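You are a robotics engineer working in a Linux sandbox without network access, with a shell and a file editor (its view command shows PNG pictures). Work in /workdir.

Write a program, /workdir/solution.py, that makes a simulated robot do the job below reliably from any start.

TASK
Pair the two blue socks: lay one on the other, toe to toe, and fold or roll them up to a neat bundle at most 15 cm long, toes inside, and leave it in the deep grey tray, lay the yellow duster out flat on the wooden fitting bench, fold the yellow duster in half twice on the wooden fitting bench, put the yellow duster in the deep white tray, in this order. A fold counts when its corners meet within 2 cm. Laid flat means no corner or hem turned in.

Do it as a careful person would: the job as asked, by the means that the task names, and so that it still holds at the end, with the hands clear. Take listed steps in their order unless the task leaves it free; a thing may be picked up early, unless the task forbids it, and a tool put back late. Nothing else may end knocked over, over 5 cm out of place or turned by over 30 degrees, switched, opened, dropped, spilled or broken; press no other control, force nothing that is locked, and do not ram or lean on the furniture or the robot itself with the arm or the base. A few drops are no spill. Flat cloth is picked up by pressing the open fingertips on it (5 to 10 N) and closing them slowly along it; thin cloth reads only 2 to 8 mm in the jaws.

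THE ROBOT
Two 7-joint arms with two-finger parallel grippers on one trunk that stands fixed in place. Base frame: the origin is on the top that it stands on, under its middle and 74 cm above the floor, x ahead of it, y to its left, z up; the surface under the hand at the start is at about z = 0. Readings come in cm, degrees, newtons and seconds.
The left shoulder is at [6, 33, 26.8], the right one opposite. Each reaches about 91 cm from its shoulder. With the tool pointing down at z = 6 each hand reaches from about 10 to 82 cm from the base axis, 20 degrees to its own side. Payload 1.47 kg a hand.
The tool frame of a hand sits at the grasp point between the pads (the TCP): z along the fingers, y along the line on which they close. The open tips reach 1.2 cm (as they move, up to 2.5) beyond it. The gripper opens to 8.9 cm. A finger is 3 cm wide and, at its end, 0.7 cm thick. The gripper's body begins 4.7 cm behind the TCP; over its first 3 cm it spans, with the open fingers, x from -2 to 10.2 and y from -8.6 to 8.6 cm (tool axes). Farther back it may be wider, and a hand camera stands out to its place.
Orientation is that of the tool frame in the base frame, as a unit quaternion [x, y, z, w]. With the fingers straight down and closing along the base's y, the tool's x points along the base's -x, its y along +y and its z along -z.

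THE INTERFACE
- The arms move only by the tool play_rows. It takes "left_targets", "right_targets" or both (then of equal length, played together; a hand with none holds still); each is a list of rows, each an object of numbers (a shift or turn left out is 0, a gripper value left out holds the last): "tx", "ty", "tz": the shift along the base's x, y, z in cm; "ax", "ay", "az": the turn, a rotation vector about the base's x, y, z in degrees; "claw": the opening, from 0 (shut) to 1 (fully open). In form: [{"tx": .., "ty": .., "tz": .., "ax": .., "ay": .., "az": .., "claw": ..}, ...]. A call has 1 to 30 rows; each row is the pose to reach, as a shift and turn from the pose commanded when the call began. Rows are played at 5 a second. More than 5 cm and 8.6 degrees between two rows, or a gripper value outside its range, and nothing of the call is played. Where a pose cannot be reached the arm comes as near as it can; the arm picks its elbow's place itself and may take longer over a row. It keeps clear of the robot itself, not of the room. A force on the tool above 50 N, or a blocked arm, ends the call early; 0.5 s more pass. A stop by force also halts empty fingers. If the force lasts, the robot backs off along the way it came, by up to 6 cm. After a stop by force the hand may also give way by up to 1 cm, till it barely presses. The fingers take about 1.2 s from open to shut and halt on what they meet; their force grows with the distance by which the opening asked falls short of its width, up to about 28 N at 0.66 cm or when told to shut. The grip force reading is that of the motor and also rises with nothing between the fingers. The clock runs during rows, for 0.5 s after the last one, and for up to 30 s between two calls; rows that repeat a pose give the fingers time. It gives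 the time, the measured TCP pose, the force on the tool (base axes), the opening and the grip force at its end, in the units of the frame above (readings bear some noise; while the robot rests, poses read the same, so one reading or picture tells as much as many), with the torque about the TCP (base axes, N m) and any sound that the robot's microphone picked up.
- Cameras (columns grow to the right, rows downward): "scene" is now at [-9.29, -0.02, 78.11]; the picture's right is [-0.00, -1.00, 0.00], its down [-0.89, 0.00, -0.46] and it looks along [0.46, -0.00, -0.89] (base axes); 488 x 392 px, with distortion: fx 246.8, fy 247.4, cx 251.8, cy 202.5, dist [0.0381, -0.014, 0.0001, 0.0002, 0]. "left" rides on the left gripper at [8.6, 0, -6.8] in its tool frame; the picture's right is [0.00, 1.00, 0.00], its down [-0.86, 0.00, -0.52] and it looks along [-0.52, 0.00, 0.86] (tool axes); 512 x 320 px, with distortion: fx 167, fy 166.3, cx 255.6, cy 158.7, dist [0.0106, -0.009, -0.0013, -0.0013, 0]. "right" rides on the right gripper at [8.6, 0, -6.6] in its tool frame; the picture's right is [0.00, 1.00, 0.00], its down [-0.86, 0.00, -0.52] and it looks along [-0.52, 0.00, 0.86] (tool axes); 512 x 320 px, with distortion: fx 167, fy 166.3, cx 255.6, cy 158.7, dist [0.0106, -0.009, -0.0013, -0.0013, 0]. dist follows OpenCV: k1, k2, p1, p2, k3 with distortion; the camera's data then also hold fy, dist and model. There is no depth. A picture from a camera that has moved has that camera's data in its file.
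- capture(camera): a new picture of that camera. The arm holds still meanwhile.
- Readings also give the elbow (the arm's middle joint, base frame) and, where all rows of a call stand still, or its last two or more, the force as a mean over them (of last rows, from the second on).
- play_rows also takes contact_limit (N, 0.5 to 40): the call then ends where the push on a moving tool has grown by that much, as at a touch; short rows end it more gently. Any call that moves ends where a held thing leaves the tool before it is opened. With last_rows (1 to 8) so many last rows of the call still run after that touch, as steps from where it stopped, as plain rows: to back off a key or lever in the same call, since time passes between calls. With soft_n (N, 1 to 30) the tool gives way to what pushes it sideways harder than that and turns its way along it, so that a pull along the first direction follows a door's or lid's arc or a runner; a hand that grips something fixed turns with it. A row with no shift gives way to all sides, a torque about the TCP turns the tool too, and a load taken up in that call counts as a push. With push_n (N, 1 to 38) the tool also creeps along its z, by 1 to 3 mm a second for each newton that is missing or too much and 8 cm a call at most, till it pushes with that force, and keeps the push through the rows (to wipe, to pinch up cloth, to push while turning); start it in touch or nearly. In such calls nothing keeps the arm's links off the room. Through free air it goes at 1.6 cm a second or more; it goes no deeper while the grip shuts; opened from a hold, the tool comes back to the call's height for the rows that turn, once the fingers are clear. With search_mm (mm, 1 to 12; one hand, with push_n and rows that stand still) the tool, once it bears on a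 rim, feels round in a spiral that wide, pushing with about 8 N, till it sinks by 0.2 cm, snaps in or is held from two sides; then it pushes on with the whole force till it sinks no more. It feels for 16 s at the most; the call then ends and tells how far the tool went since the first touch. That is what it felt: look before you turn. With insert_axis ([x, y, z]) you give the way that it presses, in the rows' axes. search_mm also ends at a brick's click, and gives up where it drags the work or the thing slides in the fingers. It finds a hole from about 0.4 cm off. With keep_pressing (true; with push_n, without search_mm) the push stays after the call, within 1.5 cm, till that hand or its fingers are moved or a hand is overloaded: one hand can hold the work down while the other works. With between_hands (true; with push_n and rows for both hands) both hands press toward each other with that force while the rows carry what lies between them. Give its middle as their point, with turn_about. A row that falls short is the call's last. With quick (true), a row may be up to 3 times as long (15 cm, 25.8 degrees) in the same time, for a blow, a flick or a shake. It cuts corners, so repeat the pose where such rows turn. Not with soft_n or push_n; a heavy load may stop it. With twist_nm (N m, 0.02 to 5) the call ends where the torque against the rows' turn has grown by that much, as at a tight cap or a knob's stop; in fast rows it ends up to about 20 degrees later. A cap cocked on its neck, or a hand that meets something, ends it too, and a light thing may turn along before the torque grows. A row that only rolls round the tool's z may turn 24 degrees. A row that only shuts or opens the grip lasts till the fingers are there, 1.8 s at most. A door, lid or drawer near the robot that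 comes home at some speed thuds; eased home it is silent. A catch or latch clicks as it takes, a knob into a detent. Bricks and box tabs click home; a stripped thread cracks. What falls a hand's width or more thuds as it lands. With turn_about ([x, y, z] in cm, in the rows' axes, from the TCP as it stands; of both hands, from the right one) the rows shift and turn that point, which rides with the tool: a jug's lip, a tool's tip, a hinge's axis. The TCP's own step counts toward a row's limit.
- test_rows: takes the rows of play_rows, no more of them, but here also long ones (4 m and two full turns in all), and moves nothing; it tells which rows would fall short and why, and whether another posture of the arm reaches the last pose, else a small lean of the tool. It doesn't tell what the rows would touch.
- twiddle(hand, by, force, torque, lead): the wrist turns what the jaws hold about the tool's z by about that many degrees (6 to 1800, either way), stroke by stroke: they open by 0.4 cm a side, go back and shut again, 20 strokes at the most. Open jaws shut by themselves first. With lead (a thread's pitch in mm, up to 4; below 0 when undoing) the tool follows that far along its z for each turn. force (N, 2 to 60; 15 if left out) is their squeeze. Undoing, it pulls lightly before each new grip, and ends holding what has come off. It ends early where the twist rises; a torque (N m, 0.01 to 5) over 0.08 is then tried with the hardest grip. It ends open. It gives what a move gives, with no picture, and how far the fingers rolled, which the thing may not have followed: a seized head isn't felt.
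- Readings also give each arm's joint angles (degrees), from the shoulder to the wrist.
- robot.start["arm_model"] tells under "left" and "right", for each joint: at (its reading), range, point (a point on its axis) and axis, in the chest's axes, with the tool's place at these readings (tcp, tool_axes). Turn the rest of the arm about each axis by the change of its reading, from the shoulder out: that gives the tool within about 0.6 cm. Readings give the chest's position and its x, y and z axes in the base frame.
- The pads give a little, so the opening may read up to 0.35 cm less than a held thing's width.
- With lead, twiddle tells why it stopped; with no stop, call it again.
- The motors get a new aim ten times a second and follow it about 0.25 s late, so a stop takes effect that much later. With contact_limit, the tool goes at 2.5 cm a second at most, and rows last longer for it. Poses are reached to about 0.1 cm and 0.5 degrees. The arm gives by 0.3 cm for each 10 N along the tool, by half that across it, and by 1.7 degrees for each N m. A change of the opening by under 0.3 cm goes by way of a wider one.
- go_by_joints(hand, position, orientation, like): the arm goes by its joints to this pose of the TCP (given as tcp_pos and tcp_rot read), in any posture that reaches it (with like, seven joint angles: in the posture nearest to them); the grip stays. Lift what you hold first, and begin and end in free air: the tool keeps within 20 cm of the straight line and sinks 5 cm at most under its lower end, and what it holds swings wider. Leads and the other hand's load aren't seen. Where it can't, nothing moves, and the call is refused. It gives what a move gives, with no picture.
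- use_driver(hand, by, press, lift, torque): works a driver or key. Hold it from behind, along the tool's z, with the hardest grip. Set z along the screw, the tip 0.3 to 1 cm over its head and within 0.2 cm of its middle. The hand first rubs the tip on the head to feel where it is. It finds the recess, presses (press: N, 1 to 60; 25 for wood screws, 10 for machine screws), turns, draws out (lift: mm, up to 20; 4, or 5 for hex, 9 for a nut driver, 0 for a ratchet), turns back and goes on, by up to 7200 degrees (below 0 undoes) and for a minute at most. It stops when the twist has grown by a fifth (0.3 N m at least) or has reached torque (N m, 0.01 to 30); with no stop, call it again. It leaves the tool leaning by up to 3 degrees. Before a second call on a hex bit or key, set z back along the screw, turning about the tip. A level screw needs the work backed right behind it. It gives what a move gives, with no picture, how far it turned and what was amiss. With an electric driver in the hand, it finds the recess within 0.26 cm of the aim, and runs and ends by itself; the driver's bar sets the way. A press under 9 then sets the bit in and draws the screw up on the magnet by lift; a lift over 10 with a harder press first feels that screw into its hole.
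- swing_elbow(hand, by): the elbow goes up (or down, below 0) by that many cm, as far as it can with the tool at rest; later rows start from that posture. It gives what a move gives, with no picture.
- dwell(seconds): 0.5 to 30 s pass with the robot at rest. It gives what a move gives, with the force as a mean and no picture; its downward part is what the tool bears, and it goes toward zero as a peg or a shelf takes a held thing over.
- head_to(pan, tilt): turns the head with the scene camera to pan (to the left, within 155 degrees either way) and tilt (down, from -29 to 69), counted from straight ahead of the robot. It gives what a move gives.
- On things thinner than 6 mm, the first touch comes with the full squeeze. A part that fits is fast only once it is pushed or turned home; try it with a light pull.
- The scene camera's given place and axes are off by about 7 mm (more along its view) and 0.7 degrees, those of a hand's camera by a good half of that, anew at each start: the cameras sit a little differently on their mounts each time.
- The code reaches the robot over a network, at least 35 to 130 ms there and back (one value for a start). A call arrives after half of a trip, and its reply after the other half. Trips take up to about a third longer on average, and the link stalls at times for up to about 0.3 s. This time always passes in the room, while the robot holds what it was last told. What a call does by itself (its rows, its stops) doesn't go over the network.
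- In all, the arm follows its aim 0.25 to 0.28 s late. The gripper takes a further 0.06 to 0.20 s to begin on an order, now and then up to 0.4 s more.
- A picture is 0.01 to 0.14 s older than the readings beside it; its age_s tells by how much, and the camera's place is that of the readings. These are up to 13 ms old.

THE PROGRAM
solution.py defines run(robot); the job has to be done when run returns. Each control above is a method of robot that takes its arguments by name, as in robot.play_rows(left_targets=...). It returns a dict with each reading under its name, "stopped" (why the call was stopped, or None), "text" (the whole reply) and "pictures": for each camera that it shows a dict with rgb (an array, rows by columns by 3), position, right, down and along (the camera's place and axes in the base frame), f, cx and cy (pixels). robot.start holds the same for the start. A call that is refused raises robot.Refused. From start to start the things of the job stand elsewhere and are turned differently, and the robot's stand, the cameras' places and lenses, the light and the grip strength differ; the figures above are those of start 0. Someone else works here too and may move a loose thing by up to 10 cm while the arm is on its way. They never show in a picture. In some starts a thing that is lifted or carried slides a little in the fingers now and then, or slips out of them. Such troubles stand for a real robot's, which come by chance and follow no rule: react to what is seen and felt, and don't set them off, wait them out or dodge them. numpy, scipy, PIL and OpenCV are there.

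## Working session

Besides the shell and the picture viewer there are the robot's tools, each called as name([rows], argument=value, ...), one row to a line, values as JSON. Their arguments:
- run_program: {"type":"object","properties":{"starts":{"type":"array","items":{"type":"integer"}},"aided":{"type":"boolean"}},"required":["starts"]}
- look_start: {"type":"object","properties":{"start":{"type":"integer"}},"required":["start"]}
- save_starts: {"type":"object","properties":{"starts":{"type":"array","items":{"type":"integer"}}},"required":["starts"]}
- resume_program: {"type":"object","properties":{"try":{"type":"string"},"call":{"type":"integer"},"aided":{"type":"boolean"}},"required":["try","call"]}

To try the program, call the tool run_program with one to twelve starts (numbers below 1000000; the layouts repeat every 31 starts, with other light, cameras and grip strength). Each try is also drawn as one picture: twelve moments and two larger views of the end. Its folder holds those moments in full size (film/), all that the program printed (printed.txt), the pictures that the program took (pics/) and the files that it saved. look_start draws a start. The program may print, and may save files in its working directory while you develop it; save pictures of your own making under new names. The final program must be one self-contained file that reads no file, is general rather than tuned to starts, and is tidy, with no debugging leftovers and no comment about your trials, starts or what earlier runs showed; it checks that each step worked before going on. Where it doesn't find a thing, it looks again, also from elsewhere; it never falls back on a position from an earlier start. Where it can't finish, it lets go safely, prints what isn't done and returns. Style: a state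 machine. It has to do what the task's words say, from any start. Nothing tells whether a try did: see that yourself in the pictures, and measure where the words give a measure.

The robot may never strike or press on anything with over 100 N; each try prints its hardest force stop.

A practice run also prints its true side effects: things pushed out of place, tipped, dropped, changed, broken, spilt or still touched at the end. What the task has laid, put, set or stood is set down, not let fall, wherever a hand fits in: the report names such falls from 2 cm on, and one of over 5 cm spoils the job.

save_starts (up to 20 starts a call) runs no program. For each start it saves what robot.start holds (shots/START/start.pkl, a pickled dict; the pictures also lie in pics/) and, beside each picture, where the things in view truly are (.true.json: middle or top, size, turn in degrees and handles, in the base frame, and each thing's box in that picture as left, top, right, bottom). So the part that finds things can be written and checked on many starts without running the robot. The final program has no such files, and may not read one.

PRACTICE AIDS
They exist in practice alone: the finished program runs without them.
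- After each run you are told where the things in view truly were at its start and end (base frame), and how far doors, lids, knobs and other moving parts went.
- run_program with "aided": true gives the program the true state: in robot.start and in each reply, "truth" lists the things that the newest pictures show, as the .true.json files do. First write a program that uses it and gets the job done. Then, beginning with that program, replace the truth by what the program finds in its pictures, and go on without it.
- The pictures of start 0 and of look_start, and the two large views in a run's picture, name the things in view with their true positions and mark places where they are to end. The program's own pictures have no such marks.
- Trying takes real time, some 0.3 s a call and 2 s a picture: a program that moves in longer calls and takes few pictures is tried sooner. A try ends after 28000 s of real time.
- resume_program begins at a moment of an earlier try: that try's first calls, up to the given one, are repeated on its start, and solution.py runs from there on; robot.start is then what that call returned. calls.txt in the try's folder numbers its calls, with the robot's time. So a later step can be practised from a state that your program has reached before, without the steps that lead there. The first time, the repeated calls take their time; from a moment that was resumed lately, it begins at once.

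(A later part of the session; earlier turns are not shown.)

```bash
cd /workdir; ls; ls src dev runs; wc -l src/* dev/d2.py; cat src/a_geometry.py
```

```text
__pycache__
dev
pics
runs
shots
solution.py
src
start0
view
dev:
base.py
build.sh
calib.pkl
calib_fit.py
cam.py
d1.py
d2.py
e1.py
e10.py
e11.py
e2.py
e3.py
e4.py
e5.py
e6.py
e7.py
e8.py
e9.py
lay.py
lays.py
lc.sh
lg.sh
sheet.py
t1.py
tail.py
v_all.py
v_lays.py
v_look.py
v_sites.py

runs:
004_start0
005_start0
005_start31
005_start4
005_start62
006_start13
006_start3
007_start0
007_start124
007_start155
007_start186
007_start217
007_start248
007_start279
007_start31
007_start310
007_start341
007_start62
007_start93
008_start0
008_start124
008_start155
008_start186
008_start217
008_start31
008_start62
008_start93
009_start0
009_start124
009_start155
009_start186
009_start217
009_start31
009_start62
009_start93
010_start126
010_start157
010_start188
010_start2
010_start219
010_start250
010_start281
010_start312
010_start33
010_start343
010_start64
010_start95
011_start19
012_start2
014_start250
014_start64
015_start224
015_start7
016_start100
016_start131
016_start162
016_start193
016_start224
016_start255
016_start286
016_start317
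016_start348
016_start38
016_start69
016_start7
017_start7
018_start0
018_start10
018_start13
018_start14
018_start16
018_start2
018_start25
018_start27
018_start38
018_start4
018_start8
018_start9

src:
a_geometry.py
b_vision.py
c_arms.py
d_plans.py
  258 src/a_geometry.py
  220 src/b_vision.py
  217 src/c_arms.py
  176 src/d_plans.py
   82 dev/d2.py
  953 total
"""Pairs the blue socks and puts them in the grey tray, then lays out the yellow duster, folds it
twice and puts it in the white tray.

Lengths are in cm and angles in degrees, in the robot's base frame; the bench top is at z = 0.
"""
from dataclasses import dataclass, field, replace

import cv2
import numpy as np
from scipy import ndimage
from scipy.optimize import least_squares
from scipy.spatial.transform import Rotation

HANDS = ("left", "right")
OTHER = {"left": "right", "right": "left"}
SHOULDER = {"left": np.array([6.0, 33.0, 26.8]), "right": np.array([6.0, -33.0, 26.8])}
OPEN = 8.89                 # widest opening of the jaws
CAMERA_IN_TOOL = np.array([8.6, 0.0, -6.7])
UPPER_ARM, FOREARM = 29.8, 35.1
ELBOW_SET = 10.2            # angle from the upper arm's axis forward to the elbow
HAND_LENGTH = 27.2          # from the shut fingertips back to the wrist
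WRIST_OFFSET = 7.6          # from the tool's axis across to the wrist joint
WRIST_SPAN = (14.0, 63.4)   # usable distances of the wrist joint from the shoulder
WRIST_CEILING = 57.7        # keeps the wrist under a shelf on the back wall
SHELF_DEPTH = 34.0          # with room for the wrist in front of it
ARM_BASE, MAST = 8.5, 4.0   # radii of the arms' bases and of the head's mast
ROLL_LIMIT = 160.0          # of the camera's heading, from straight away from the shoulder
ROLL_SENSE = {"left": 1, "right": -1}


class Setback(Exception):
    """A step went wrong in a way that a new look and another attempt may mend."""


# --------------------------------------------------------------------------------------------
# Plane geometry and poses
# --------------------------------------------------------------------------------------------

def unit(angle):
    return np.stack([np.cos(np.radians(angle)), np.sin(np.radians(angle))], -1)


def heading(v):
    return np.degrees(np.arctan2(v[..., 1], v[..., 0]))


def wrap(angle, around=0.0, period=360.0):
    return (angle - around + period / 2) % period - period / 2 + around


def norm(v):
    return np.linalg.norm(v, axis=-1)


def direction(v):
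    return v / np.maximum(norm(v), 1e-9)[..., None]


def left_of(v):
    return np.stack([-v[..., 1], v[..., 0]], -1)


def dot(a, b):
    return (a * b).sum(axis=-1)


def cross(a, b):
    return a[..., 0] * b[..., 1] - a[..., 1] * b[..., 0]


def turned(v, angle):
    c, s = unit(angle)
    return np.asarray(v) @ np.array([[c, s], [-s, c]])


def fit_line(points):
    """Middle and direction of the best line through points, pointing from the first to the last."""
    middle = points.mean(axis=0)
    along = np.linalg.svd(points - middle, full_matrices=False)[2][0]
    return middle, along if along @ (points[-1] - points[0]) >= 0 else -along


def meet(a, b):
    """Where two lines, each given as (point, direction), cross."""
    slope = cross(a[1], b[1])
    return a[0] + a[1] * cross(b[0] - a[0], b[1]) / (slope if abs(slope) > 1e-6 else 1e-6)


def finger_length(opening):
    """How far the fingertips reach beyond the TCP: they swing forward as they close."""
    return 5.5 * np.sqrt(1 - (0.6448 - (OPEN - opening) / 11) ** 2) - 3.0


@dataclass
class Pose:
    """A hand's pose: where its fingertips are, the heading of its camera side (the jaws close
    across that), and the heading and angle by which the fingers lean from straight down."""
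    xy: np.ndarray
    z: float
    turn: float
    lean: np.ndarray = field(default_factory=lambda: np.zeros(2))

    def rotation(self):
        tilt = Rotation.from_rotvec([self.lean[1], -self.lean[0], 0.0], degrees=True)
        return tilt * Rotation.from_euler("yz", [180.0, self.turn - 180.0], degrees=True)

    def tcp(self, opening):
        return np.r_[self.xy, self.z] - self.rotation().apply([0.0, 0.0, finger_length(opening)])

    def toward(self, other, share):
        return Pose(self.xy + (other.xy - self.xy) * share, self.z + (other.z - self.z) * share,
                    self.turn + (other.turn - self.turn) * share, self.lean + (other.lean - self.lean) * share)

    def at(self, index):
        """One pose out of a pose whose fields are arrays."""
        shape = np.broadcast_shapes(self.xy.shape[:-1], np.shape(self.z), np.shape(self.turn))
        xy, lean = (np.broadcast_to(v, shape + (2,))[index] for v in (self.xy, self.lean))
        return Pose(xy, *(float(np.broadcast_to(v, shape)[index]) for v in (self.z, self.turn)), lean)

    def shifted(self, by=(0.0, 0.0), up=0.0):
        return replace(self, xy=self.xy + by, z=self.z + up)

    @staticmethod
    def stacked(poses):
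        return Pose(*(np.array([getattr(pose, name) for pose in poses]) for name in ("xy", "z", "turn", "lean")))

    @staticmethod
    def of_tool(tcp, rotation, opening):
        fingers = rotation.apply([0.0, 0.0, 1.0])
        lean = direction(fingers[:2]) * np.degrees(np.arccos(np.clip(-fingers[2], -1, 1)))
        upright = Rotation.from_rotvec([-lean[1], lean[0], 0.0], degrees=True) * rotation
        tip = tcp + fingers * finger_length(opening)
        return Pose(tip[:2], float(tip[2]), heading(upright.apply([1.0, 0.0, 0.0])), lean)


@dataclass
class Box:
    """A rectangle on the bench."""
    centre: np.ndarray
    angle: float
    size: np.ndarray

    def local(self, xy):
        return turned(xy - self.centre, -self.angle)

    def distance(self, xy):
        """How far points are outside it; below zero inside."""
        beyond = np.abs(self.local(xy)) - self.size / 2
        return norm(np.maximum(beyond, 0.0)) + np.minimum(beyond.max(axis=-1), 0.0)

    def corners(self):
        return self.centre + turned(np.array([[1, 1], [-1, 1], [-1, -1], [1, -1]]) * self.size / 2, self.angle)

    @staticmethod
    def around(points):
        """The least rectangle round points, with its long side first."""
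        centre, size, angle = cv2.minAreaRect(np.asarray(points, np.float32))
        return Box(np.array(centre), angle + 90 * (size[0] < size[1]), np.array(sorted(size, reverse=True)))


class Balls:
    """Balls that cover something. Their centres may have leading axes, for many places at once."""

    def __init__(self, centres, radii):
        self.centres, self.radii = np.asarray(centres, float), np.asarray(radii, float)

    def gap(self, other):
        apart = norm(self.centres[..., :, None, :] - other.centres[..., None, :, :])
        return (apart - self.radii[:, None] - other.radii).min(axis=(-1, -2))

    def pooled(self):
        """All of its places as one set of balls."""
        return Balls(self.centres.reshape(-1, 3), np.resize(self.radii, self.centres.size // 3))


class Arm(Balls):
    """An arm at a pose, taken to hold its elbow straight up. The pose's fields may be arrays."""
    WRIST, HAND = slice(4, 6), slice(6, 9)

    def __init__(self, hand, pose):
        def raised(xy, z):
            xy, z = np.broadcast_arrays(xy, np.asarray(z)[..., None])
            return np.concatenate([xy, z[..., :1]], -1)

        shoulder = SHOULDER[hand]
        tilt = np.radians(norm(pose.lean))
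        fingers = raised(direction(pose.lean) * np.sin(tilt)[..., None], -np.cos(tilt))
        tip = raised(pose.xy, pose.z)
        flange, body = tip - HAND_LENGTH * fingers, tip - 9.5 * fingers
        outward = raised(direction((flange - shoulder)[..., :2]), 0.0)
        wrist = flange - WRIST_OFFSET * direction(outward - fingers * dot(outward, fingers)[..., None])
        span = norm(wrist - shoulder)
        bend = np.arccos(np.clip((UPPER_ARM ** 2 + span ** 2 - FOREARM ** 2) / (2 * UPPER_ARM * span), -1, 1))
        slope = np.arctan2(dot(wrist - shoulder, outward), wrist[..., 2] - shoulder[2]) - bend
        upper_arm, elbow = (shoulder + length * raised(outward[..., :2] * np.sin(angle)[..., None], np.cos(angle))
                            for length, angle in ((15.5, slope - np.radians(ELBOW_SET)), (UPPER_ARM, slope)))
        camera, across = raised(unit(pose.turn), 0.0), raised(unit(pose.turn + 90), 0.0)
        parts = [(upper_arm, 8.8), (elbow - raised(7.0 * left_of(outward), 0.0), 6.5),
                 ((2 * elbow + wrist) / 3, 6.0), ((elbow + 2 * wrist) / 3, 6.0), (wrist, 10.5), (flange, 7.5),
                 (body + 8.6 * camera, 4.5), (body + 3.0 * across, 5.0), (body - 3.0 * across, 5.0)]
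        super().__init__(np.stack(np.broadcast_arrays(*(part[0] for part in parts)), -2), [part[1] for part in parts])
        self.stretch = WRIST_SPAN[1] - span
        self.roll = pose.turn - heading(outward)
        self.limits = np.minimum(np.minimum(span - WRIST_SPAN[0], self.stretch), (ROLL_LIMIT - np.abs(self.roll)) / 3)


class Room:
    """The bench, the walls that may stand along it and the trays on it."""

    def __init__(self, bench):
        self.bench = bench
        self.trays = {}
        normals = unit(bench.angle + np.arange(4) * 90.0)
        offsets = normals @ bench.centre + np.tile(bench.size / 2, 2)
        back = 1 if offsets[1] > offsets[3] else 3
        right_end = 0 if normals[0, 1] < normals[2, 1] else 2
        self.wall_normals, self.wall_offsets = normals[[back, right_end]], offsets[[back, right_end]]

    def off_obstacles(self, xy):
        """How far points of the bench top are from the trays and the robot's own feet."""
        feet = [norm(xy - foot[:2]) - 7.5 for foot in (*SHOULDER.values(), np.zeros(2))]
        return np.min(feet + [tray.distance(xy) for tray in self.trays.values()], axis=0)

    def free(self, xy):
        """How far points are inside the clear part of the bench top."""
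        return np.minimum(-self.bench.distance(xy), self.off_obstacles(xy))

    def margin(self, hand, pose):
        """The room, in cm, that an arm has left at poses to its own limits, the robot and the walls."""
        arm = Arm(hand, pose)
        xy, z = arm.centres[..., :2], arm.centres[..., 2]
        off_walls = self.wall_offsets - xy @ self.wall_normals.T
        margins = [off_walls.min(axis=-1) - arm.radii, norm(xy) - MAST - arm.radii,
                   3 * np.maximum(WRIST_CEILING - z, off_walls[..., 0] - SHELF_DEPTH)[..., Arm.WRIST],
                   *((norm(xy - base[:2]) - ARM_BASE - arm.radii)[..., Arm.HAND] for base in SHOULDER.values())]
        return np.minimum(np.concatenate(margins, -1).min(axis=-1), arm.limits)

    def leaning(self, hand, pose):
        """The least extra lean, away from the shoulder or toward it, that brings poses within
        reach, and the margin that they have with it."""
        outward = direction(pose.xy - SHOULDER[hand][:2])
        best_lean, best = pose.lean + 0 * outward, self.margin(hand, pose)
        for extra in np.outer(np.arange(5.0, 41.0, 5.0), (1, -1)).ravel():
            if np.all(best >= 0):
                break
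            lean = pose.lean + outward * extra
            margin = self.margin(hand, replace(pose, lean=lean))
            better = (best < 0) & (margin > best + 0.2) & (norm(lean) <= 55)
            best_lean, best = np.where(better[..., None], lean, best_lean), np.where(better, margin, best)
        return best_lean, best

    def within_reach(self, hand, pose):
        return replace(pose, lean=self.leaning(hand, pose)[0])


def unwound(hand, pose):
    """The same pose with its turn counted so that the wrist is not rolled past its stop."""
    return replace(pose, turn=pose.turn + wrap(Arm(hand, pose).roll) - Arm(hand, pose).roll)
```

```bash
cd /workdir; cat src/b_vision.py src/c_arms.py
```

```text
# --------------------------------------------------------------------------------------------
# Pictures
# --------------------------------------------------------------------------------------------

class Grid:
    """A square raster on a level plane; rows run along x and columns along y."""

    def __init__(self, centre, half, cell):
        self.cell = cell
        self.origin = np.asarray(centre, float) - half
        steps = np.arange(int(2 * half / cell) + 1) * cell
        self.points = np.stack(np.meshgrid(self.origin[0] + steps, self.origin[1] + steps, indexing="ij"), -1)

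    def sample(self, values, xy, outside=0.0):
        index = np.moveaxis((np.asarray(xy, float) - self.origin) / self.cell, -1, 0)
        flat = ndimage.map_coordinates(values.astype(np.float32), index.reshape(2, -1), order=1, cval=outside)
        return flat.reshape(index.shape[1:])

    def blobs(self, mask, least_area):
        """The connected parts of a mask, largest first."""
        labels, count = ndimage.label(mask)
        areas = np.bincount(labels.ravel(), minlength=count + 1)[1:] * self.cell ** 2
        return [labels == i + 1 for i in np.argsort(-areas) if areas[i] >= least_area]

    def outline(self, mask, spacing):
        """Evenly spaced points anticlockwise round a blob."""
        contours = cv2.findContours(mask.astype(np.uint8), cv2.RETR_EXTERNAL, cv2.CHAIN_APPROX_NONE)[0]
        points = self.origin + max(contours, key=len)[:, 0, ::-1] * self.cell
        points = ndimage.gaussian_filter1d(points, 1.2, axis=0, mode="wrap")
        if cross(points, np.roll(points, -1, axis=0)).sum() < 0:
            points = points[::-1]
        loop = np.vstack([points, points[:1]])
        run = np.r_[0.0, np.cumsum(norm(np.diff(loop, axis=0)))]
        marks = np.linspace(0, run[-1], max(int(run[-1] / spacing), 8), endpoint=False)
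        return np.stack([np.interp(marks, run, loop[:, k]) for k in range(2)], -1)


class View:
    """One picture with the place of its camera."""

    def __init__(self, picture):
        self.rgb = np.asarray(picture["rgb"], np.float32)
        self.position = np.array(picture["position"], float)
        self.axes = np.array([picture["right"], picture["down"], picture["along"]], float)
        self.focal = np.array([picture["f"], picture.get("fy", picture["f"])], float)
        self.middle = np.array([picture["cx"], picture["cy"]], float)
        self.lens = np.array(picture.get("dist", np.zeros(5)), float)
        self.blocked = np.zeros(self.rgb.shape[:2], bool)

    def project(self, points):
        local = (np.asarray(points, float) - self.position) @ self.axes.T
        depth = np.maximum(local[..., 2], 1e-3)
        x, y = local[..., 0] / depth, local[..., 1] / depth
        k1, k2, p1, p2, k3 = self.lens
        r2 = np.minimum(x * x + y * y, 4.5)
        gain = 1 + r2 * (k1 + r2 * (k2 + r2 * k3))
        bent = np.stack([x * gain + 2 * p1 * x * y + p2 * (r2 + 2 * x * x),
                         y * gain + p1 * (r2 + 2 * y * y) + 2 * p2 * x * y], -1)
        return np.where(local[..., 2:] > 0.5, np.clip(bent * self.focal + self.middle, -1e4, 1e4), -1e4)

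    def from_above(self, grid, z):
        """The colours of a level plane as seen from above, and where that plane is in view."""
        points = np.dstack([grid.points, np.full(grid.points.shape[:2], z)])
        pixels = self.project(points).astype(np.float32)
        colours = cv2.remap(cv2.GaussianBlur(self.rgb, (0, 0), 0.6), pixels, None, cv2.INTER_LINEAR)
        seen = cv2.remap((~self.blocked).astype(np.float32), pixels, None, cv2.INTER_LINEAR) > 0.99
        return colours + 4.0, seen

    def block_fingers(self, tcp, rotation, opening):
        """Marks the parts of a hand camera's picture that its own gripper covers."""
        canvas = np.zeros(self.blocked.shape, np.uint8)
        end = finger_length(opening)
        for side in (-1, 1):
            corners = [[x, side * (opening / 2 + y), z] for x in (-1.7, 1.7)
                       for y, z in ((-0.15, end + 0.15), (1.1, end + 0.15), (-0.3, -4.7), (4.4, -4.7), (2.0, end - 2.5))]
            pixels = self.project(tcp + rotation.apply(corners))
            cv2.fillConvexPoly(canvas, cv2.convexHull(pixels.round().astype(np.int32)), 1)
        canvas[int(self.project(tcp + rotation.apply([2.0, 0.0, -4.4]))[1]):] = 1
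        self.blocked = canvas > 0

    def mount_error(self, tcp, rotation):
        """How far a hand camera sits from its given place, in tool axes, judged by where its open
        fingertips appear. None if they do not stand out from what is behind them."""
        def expected(error):
            marks = []
            for side in (-1, 1):
                near = self.project(tcp + rotation.apply([1.43, side * (OPEN / 2 + 0.49), 1.2] - error))
                far = self.project(tcp + rotation.apply([-1.0, side * OPEN / 2, 1.2] - error))
                marks += [near[0], near[1], far[0]]
            return np.array(marks)

        found = []
        for side, (u, v, _) in zip((-1, 1), expected(np.zeros(3)).round().astype(int).reshape(2, 3)):
            window = cv2.GaussianBlur(self.rgb[v - 16:v + 44, u - 28:u + 28].max(axis=2), (0, 0), 0.6)
            window = cv2.resize(window, None, fx=4, fy=4, interpolation=cv2.INTER_CUBIC)
            dark, light = np.percentile(window, [12, 60])
            labels, _ = ndimage.label(window < (dark + light) / 2)
            if light < 1.6 * dark or not labels[-1].any():
                return None
            rows, columns = np.nonzero(labels == np.bincount(labels[-1])[1:].argmax() + 1)
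            innermost = columns.max() + 1 if side < 0 else columns.min()
            found += [(columns[rows < rows.min() + 10].mean() + 0.5) / 4 + u - 28.5,
                      rows.min() / 4 + v - 16.5, innermost / 4 + u - 28.5]
        fit = least_squares(lambda error: expected(error) - found, np.zeros(3))
        return fit.x if np.abs(fit.fun).max() < 1.5 and norm(fit.x) < 2.0 else None


def is_yellow(colours):
    red, green, blue = np.moveaxis(colours, -1, 0)
    fair = (green > 1.9 * blue) & (red < 1.55 * green) & (red > green) & (red > 35)
    return ndimage.binary_propagation(fair & (green > 2.25 * blue), mask=fair)


def is_blue(colours):
    red, green, blue = np.moveaxis(colours, -1, 0)
    sure = (blue > 1.42 * red) & (blue > 1.17 * green) & (blue > 30)
    sure = ndimage.binary_opening(sure, iterations=2)
    return ndimage.binary_dilation(sure, iterations=4, mask=blue > red)


@dataclass
class Corner:
    """A corner of an outline."""
    xy: np.ndarray
    inward: np.ndarray      # along its bisector
    angle: float
    legs: tuple             # how far the outline runs straight before and after it
    blunt: float            # how far the outline stays from the point
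    index: int

    def quality(self):
        """Near 1 for a sharp right angle with straight sides, as a cloth's own corner has."""
        sides = np.clip(np.array(self.legs) / 6.0, 0.0, 1.0) ** 0.7
        return float(np.exp(-((self.angle - 88) / 20) ** 2 - (max(self.blunt - 0.3, 0.0) / 0.45) ** 2) * sides.prod())


class Shape:
    """A patch of cloth as seen from above."""
    SPACING = 0.2

    def __init__(self, grid, mask, seen):
        self.grid, self.mask = grid, ndimage.binary_fill_holes(mask)
        self.points = grid.points[self.mask]
        self.area = len(self.points) * grid.cell ** 2
        self.centre = self.points.mean(axis=0)
        self.outline = grid.outline(self.mask, self.SPACING)
        self.unseen = grid.sample(ndimage.binary_erosion(seen, iterations=3), self.outline) < 0.5
        self.whole = not self.unseen.any()
        self.box = Box.around(self.outline)

    def arc(self, index, start, end):
        """The outline from start to end cm after the point with this index."""
        first, last = round(start / self.SPACING), round(end / self.SPACING)
        step = 1 if last >= first else -1
        return self.outline[(index + np.arange(first, last + step, step)) % len(self.outline)]

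    def straight_run(self, index, sign):
        length = 2.0
        while length < 40:
            points = self.arc(index, sign * 0.7, sign * (length + 0.5))
            middle, along = fit_line(points)
            if np.abs(cross(points - middle, along)).max() > 0.2 + 0.01 * length:
                break
            length += 0.5
        return length

    def corners(self, widest=140.0):
        span = round(1.8 / self.SPACING)
        before = np.roll(self.outline, span, axis=0) - self.outline
        after = np.roll(self.outline, -span, axis=0) - self.outline
        angles = np.degrees(np.arctan2(cross(after, before), (after * before).sum(axis=1))) % 360
        sharpest = angles == ndimage.minimum_filter1d(angles, 2 * span + 1, mode="wrap")
        hidden = ndimage.maximum_filter1d(self.unseen.astype(int), 2 * span + 1, mode="wrap") > 0
        found = []
        for i in np.nonzero(sharpest & (angles < widest) & ~hidden)[0]:
            legs = [self.straight_run(i, sign) for sign in (-1, 1)]
            back, ahead = (fit_line(self.arc(i, sign * 0.7, sign * min(max(leg - 0.5, 2.0), 4.5)))
                           for sign, leg in zip((-1, 1), legs))
            point = meet(back, ahead)
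            blunt = float(norm(self.arc(i, -1.5, 1.5) - point).min())
            found.append(Corner(point if blunt < 0.7 else self.outline[i], direction(back[1] + ahead[1]),
                                (heading(back[1]) - heading(ahead[1])) % 360, tuple(legs), blunt, int(i)))
        return found


def cloth_in(view, colour, around, z=0.3, half=34.0, least_area=25.0):
    """The patches of a colour within a square on the bench, largest first."""
    grid = Grid(around, half, 0.1)
    colours, seen = view.from_above(grid, z)
    return [Shape(grid, blob, seen) for blob in grid.blobs(colour(colours) & seen, least_area)]


def shift_since(shape, view, colour, near):
    """How far a shape's outline round a point is out in a newer picture; None if it is not there."""
    grid = Grid(near, 9.0, 0.1)
    colours, seen = view.from_above(grid, 0.3)
    mask = ndimage.binary_opening(colour(colours) & seen, iterations=2)
    distance = ndimage.distance_transform_edt(~(mask & ndimage.binary_dilation(seen & ~mask))) * grid.cell
    points = shape.outline[norm(shape.outline - near) < norm(shape.outline - near).min() + 3.5]
    points = points[grid.sample(ndimage.binary_erosion(seen, iterations=6), points) > 0.5]
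    if len(points) < 10 or not mask.any():
        return None
    shifts = Grid(np.zeros(2), 1.5, 0.1).points.reshape(-1, 2)
    misfit = np.minimum(grid.sample(distance, points + shifts[:, None], 1.0), 1.0).mean(axis=1)
    best = (misfit + 0.06 * norm(shifts)).argmin()
    return shifts[best] if misfit[best] < 0.5 else None


def flat_square(shape):
    """The four corners, in order, of a cloth that lies flat with nothing turned in; else None."""
    corners = sorted(sorted(shape.corners(), key=Corner.quality)[-4:], key=lambda corner: corner.index)
    if not shape.whole or len(corners) < 4 or min(corner.quality() for corner in corners) < 0.45:
        return None
    points = np.array([corner.xy for corner in corners])
    sides = np.roll(points, -1, axis=0) - points
    dents = cross(direction(sides)[:, None], shape.outline - points[:, None]).min(axis=0)
    even = norm(sides).min() > 0.93 * norm(sides).max() and shape.area > 0.92 * norm(sides).max() ** 2
    return corners if even and np.abs(dents).max() < 1.3 else None


# --------------------------------------------------------------------------------------------
# Arms
# --------------------------------------------------------------------------------------------

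class Arms:
    """Moves, pinches and looks with either hand or both. Paths are given as {hand: [Pose, ...]}."""

    def __init__(self, robot):
        self.robot = robot
        self.room = None
        self.reading = robot.start
        self.aim = {hand: self.measured(hand) for hand in HANDS}
        self.turn = {hand: self.turn_by_joints(hand) for hand in HANDS}
        self.opening = {hand: OPEN for hand in HANDS}
        self.mount_errors = {hand: [] for hand in HANDS}

    def measured(self, hand):
        return np.array(self.reading[hand + "_tcp_pos"], float), Rotation.from_quat(self.reading[hand + "_tcp_rot"])

    def joints(self, hand):
        return np.array(self.reading[hand + "_joint angles"], float)

    def turn_by_joints(self, hand):
        """Roughly the hand's turn, counted the way that its wrist is wound."""
        outward = heading(self.measured(hand)[0][:2] - SHOULDER[hand][:2])
        return outward + self.joints(hand)[6] * ROLL_SENSE[hand]

    def force(self, hand):
        return np.array(self.reading.get(hand + "_mean force", self.reading[hand + "_ft_force"]), float)

    def width(self, hand):
        return float(self.reading[hand + "_gripper_width"])

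    def pose(self, hand):
        pose = Pose.of_tool(*self.aim[hand], self.opening[hand])
        return replace(pose, turn=wrap(pose.turn, self.turn[hand]))

    def play(self, rows, **options):
        """Plays up to 30 poses a hand and returns why the call was stopped, if it was."""
        targets, ends = {}, {}
        for hand, poses in rows.items():
            position, rotation = self.aim[hand]
            targets[hand + "_targets"] = [
                dict(zip(("tx", "ty", "tz", "ax", "ay", "az", "claw"), map(float, (
                    *(pose.tcp(self.opening[hand]) - position),
                    *(pose.rotation() * rotation.inv()).as_rotvec(degrees=True), self.opening[hand] / OPEN))))
                for pose in poses]
            ends[hand] = poses[-1].tcp(self.opening[hand]), poses[-1].rotation()
        try:
            self.reading = self.robot.play_rows(**targets, **options)
        except self.robot.Refused as refusal:
            raise Setback(f"a move was refused: {refusal}")
        stopped = self.reading["stopped"]
        for hand, (position, rotation) in ends.items():
            real = self.measured(hand)
            astray = norm(real[0] - position) > 0.8 or np.degrees((real[1] * rotation.inv()).magnitude()) > 3
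            self.aim[hand] = real if stopped or astray else (position, rotation)
            self.turn[hand] = self.turn_by_joints(hand) if stopped or astray else rows[hand][-1].turn
            if not stopped and norm(real[0] - position) > 2.0:
                stopped = f"the {hand} hand fell short"
        return stopped

    def rows_along(self, paths, step):
        rows = {hand: [] for hand in paths}
        last = {hand: self.pose(hand) for hand in paths}
        for goals in zip(*paths.values()):
            goals = dict(zip(paths, goals))
            count = 1
            for hand, goal in goals.items():
                swing = np.hypot(goal.turn - last[hand].turn, norm(goal.lean - last[hand].lean))
                way = norm(goal.tcp(0.0) - last[hand].tcp(0.0))
                count = max(count, int(np.ceil(way / step)), int(np.ceil(swing / 7.8)))
            for hand, goal in goals.items():
                rows[hand] += [last[hand].toward(goal, k / count) for k in range(1, count + 1)]
            last = goals
        return rows

    def play_all(self, rows, **options):
        for first in range(0, len(next(iter(rows.values()))), 30):
            stopped = self.play({hand: poses[first:first + 30] for hand, poses in rows.items()}, **options)
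            if stopped:
                return stopped
        return None

    def glide(self, paths, step=4.4, opening=None):
        """Moves through the poses, step cm a row at most. Both hands pass their poses together."""
        if opening is not None:
            self.opening.update({hand: opening for hand in paths})
        paths = {hand: [self.room.within_reach(hand, pose) for pose in path] for hand, path in paths.items()}
        stopped = self.play_all(self.rows_along(paths, step))
        if stopped:
            raise Setback(stopped)

    def feel(self, goals, step, force):
        """Moves toward the goals until a hand meets that much resistance; tells whether one did."""
        stopped = self.play_all(self.rows_along({hand: [goal] for hand, goal in goals.items()}, step), contact_limit=force)
        if stopped and "as much as was asked" not in stopped:
            raise Setback(stopped)
        return bool(stopped)

    def route(self, hand, goal, height):
        """Poses that lead to the goal at a safe height: straight where there is room for that, else
        round the arm's own base. The hand has done turning before it arrives."""
        start, base = self.pose(hand), SHOULDER[hand][:2]
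        if norm(goal.xy - start.xy) < 3:
            height = min(height, max(start.z, goal.z))
        start = replace(start, z=float(np.clip(start.z, height, max(height, goal.z, 27.0))))
        path = [start]
        for share in (0.2, 0.4, 0.6, 0.8, 1.0):
            straight = start.toward(goal, share)
            straight = replace(straight, z=max(straight.z, height), turn=start.toward(goal, min(share / 0.8, 1)).turn)
            bearing, reach = ((1 - share) * of(start.xy - base) + share * of(goal.xy - base) for of in (heading, norm))
            rounded = replace(straight, xy=base + unit(bearing) * reach)
            path.append(max(straight, rounded, key=lambda pose: min(self.room.margin(hand, pose), 2.0)))
        return path + [goal]

    def swept(self, hand, path):
        """The arm at all places that it passes on a path."""
        return Arm(hand, Pose.stacked(self.rows_along({hand: [self.room.within_reach(hand, p) for p in path]}, 8.0)[hand]))

    def make_room(self, hand, balls):
        """Takes an idle hand out of the way of the balls, if it is in it."""
        now = self.pose(hand)
        if Arm(hand, now).gap(balls) > 2.5:
            return
        bearing, reach = (v.ravel() for v in np.meshgrid(np.arange(-80.0, 101.0, 8.0), np.arange(28.0, 70.0, 5.0)))
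        places = Pose(SHOULDER[hand][:2] + unit(bearing) * reach[:, None], 22.0, bearing + np.clip(Arm(hand, now).roll, -90, 90))
        other = Arm(OTHER[hand], self.pose(OTHER[hand]))
        on_the_way = np.min([Arm(hand, now.toward(places, share)).gap(other) for share in (0.3, 0.6, 1.0)], axis=0)
        score = (np.minimum(Arm(hand, places).gap(balls), 8.0) + 5 * np.minimum(self.room.margin(hand, places), 1.5)
                 + 5 * np.minimum(on_the_way, 2.0) - 0.06 * norm(places.xy - now.xy))
        self.glide({hand: self.route(hand, places.at(score.argmax()), 12.0)})

    def travel(self, goals, height=9.0, opening=None, then=()):
        """Takes hands to their goals. One hand alone first has the other make room, also for the
        poses that it will go to then."""
        routes = {hand: self.route(hand, goal, height) for hand, goal in goals.items()}
        if len(routes) == 1:
            (hand, route), = routes.items()
            self.make_room(OTHER[hand], self.swept(hand, route + list(then)).pooled())
        else:
            left, right = (Arm(hand, Pose.stacked(rows)) for hand, rows in self.rows_along(routes, 4.4).items())
            if left.gap(right).min() < min(left.gap(right)[-1] - 0.5, 1.0):
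                self.travel({"left": goals["left"]}, height, opening)
                routes = {"right": self.route("right", goals["right"], height)}
        self.glide(routes, opening=opening)

    def set_jaws(self, poses, opening, rows=1):
        self.opening.update({hand: opening for hand in poses})
        stopped = self.play({hand: [pose] * rows for hand, pose in poses.items()})
        if stopped:
            raise Setback(stopped)

    def pinch(self, grips, top=1.0):
        """Presses the open fingertips on cloth that is no higher than top and closes them along it."""
        self.glide({hand: [replace(grip, z=top + 0.3)] for hand, grip in grips.items()}, 3.0)
        pressed = {}
        for hand, grip in grips.items():
            self.feel({hand: replace(grip, z=-0.3)}, 0.4, 3.5)
            surface = Pose.of_tool(*self.measured(hand), self.opening[hand]).z
            pressed[hand] = replace(grip, z=max(surface - 0.45, 0.03))
        self.set_jaws(pressed, 0.0, rows=5)
        self.check_hold(grips)

    def check_hold(self, hands):
        for hand in hands:
            if self.width(hand) < 0.15:
                raise Setback(f"the {hand} hand holds nothing")

    def let_go(self, hands, opening=3.0, wipe=None):
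        """Opens the jaws and rises, first sliding by the shift that wipe gives for a hand."""
        poses = {hand: self.pose(hand) for hand in hands}
        self.set_jaws(poses, opening)
        if wipe:
            poses = {hand: pose.shifted(wipe[hand]) for hand, pose in poses.items()}
            self.glide({hand: [pose] for hand, pose in poses.items()}, 1.2)
        self.glide({hand: [pose.shifted(up=3), pose.shifted(up=8)] for hand, pose in poses.items()}, 2.7)

    def picture(self, camera):
        view = View(self.robot.capture(camera=camera)["pictures"][camera])
        return view if camera == "scene" else self.corrected(view, camera)

    def corrected(self, view, hand):
        tcp, rotation = self.measured(hand)
        if self.width(hand) > OPEN - 0.1:
            error = view.mount_error(tcp, rotation)
            if error is not None:
                self.mount_errors[hand].append(error)
        if self.mount_errors[hand]:
            view.position = view.position + rotation.apply(np.median(self.mount_errors[hand], axis=0))
        view.block_fingers(tcp, rotation, self.width(hand))
        return view

    def lookout(self, xy, height, hands):
        """A hand and a pose from which its camera has a point in the middle of its free view."""
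        options = []
        for hand in hands:
            now, outward = self.pose(hand), direction(xy - SHOULDER[hand][:2])
            for slant in (0, 8, -8, 16, -16, 24, 32):
                for turn in heading(outward) + np.arange(-135.0, 136.0, 22.5):
                    pose = Pose(np.zeros(2), 0.0, turn, unit(turn) * 13.0 + outward * slant)
                    offset = pose.tcp(OPEN) + pose.rotation().apply(CAMERA_IN_TOOL)
                    pose = replace(pose, xy=xy - outward * height * np.tan(np.radians(slant)) - offset[:2], z=height - offset[2])
                    cost = (abs(slant) / 4 + abs(turn - now.turn) / 60 + norm(pose.xy - now.xy) / 40
                            - 5 * min(self.room.margin(hand, pose.shifted(up=-1.3)), 0.5))
                    options.append((cost, hand, pose))
        return min(options, key=lambda option: option[0])[1:]

    def look(self, xy, height=37.0, hands=HANDS):
        """A picture of the bench round a point, from above, with the other hand out of view."""
        hand, pose = self.lookout(np.asarray(xy, float), height, hands)
        way = self.swept(hand, self.route(hand, pose, 9.0)).pooled()
        self.make_room(OTHER[hand], Balls(np.vstack([way.centres, [[*xy, 0.0], [*xy, 15.0]]]), np.r_[way.radii, 26.0, 18.0]))
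        self.travel({hand: pose}, opening=OPEN)
        return self.picture(hand)
```

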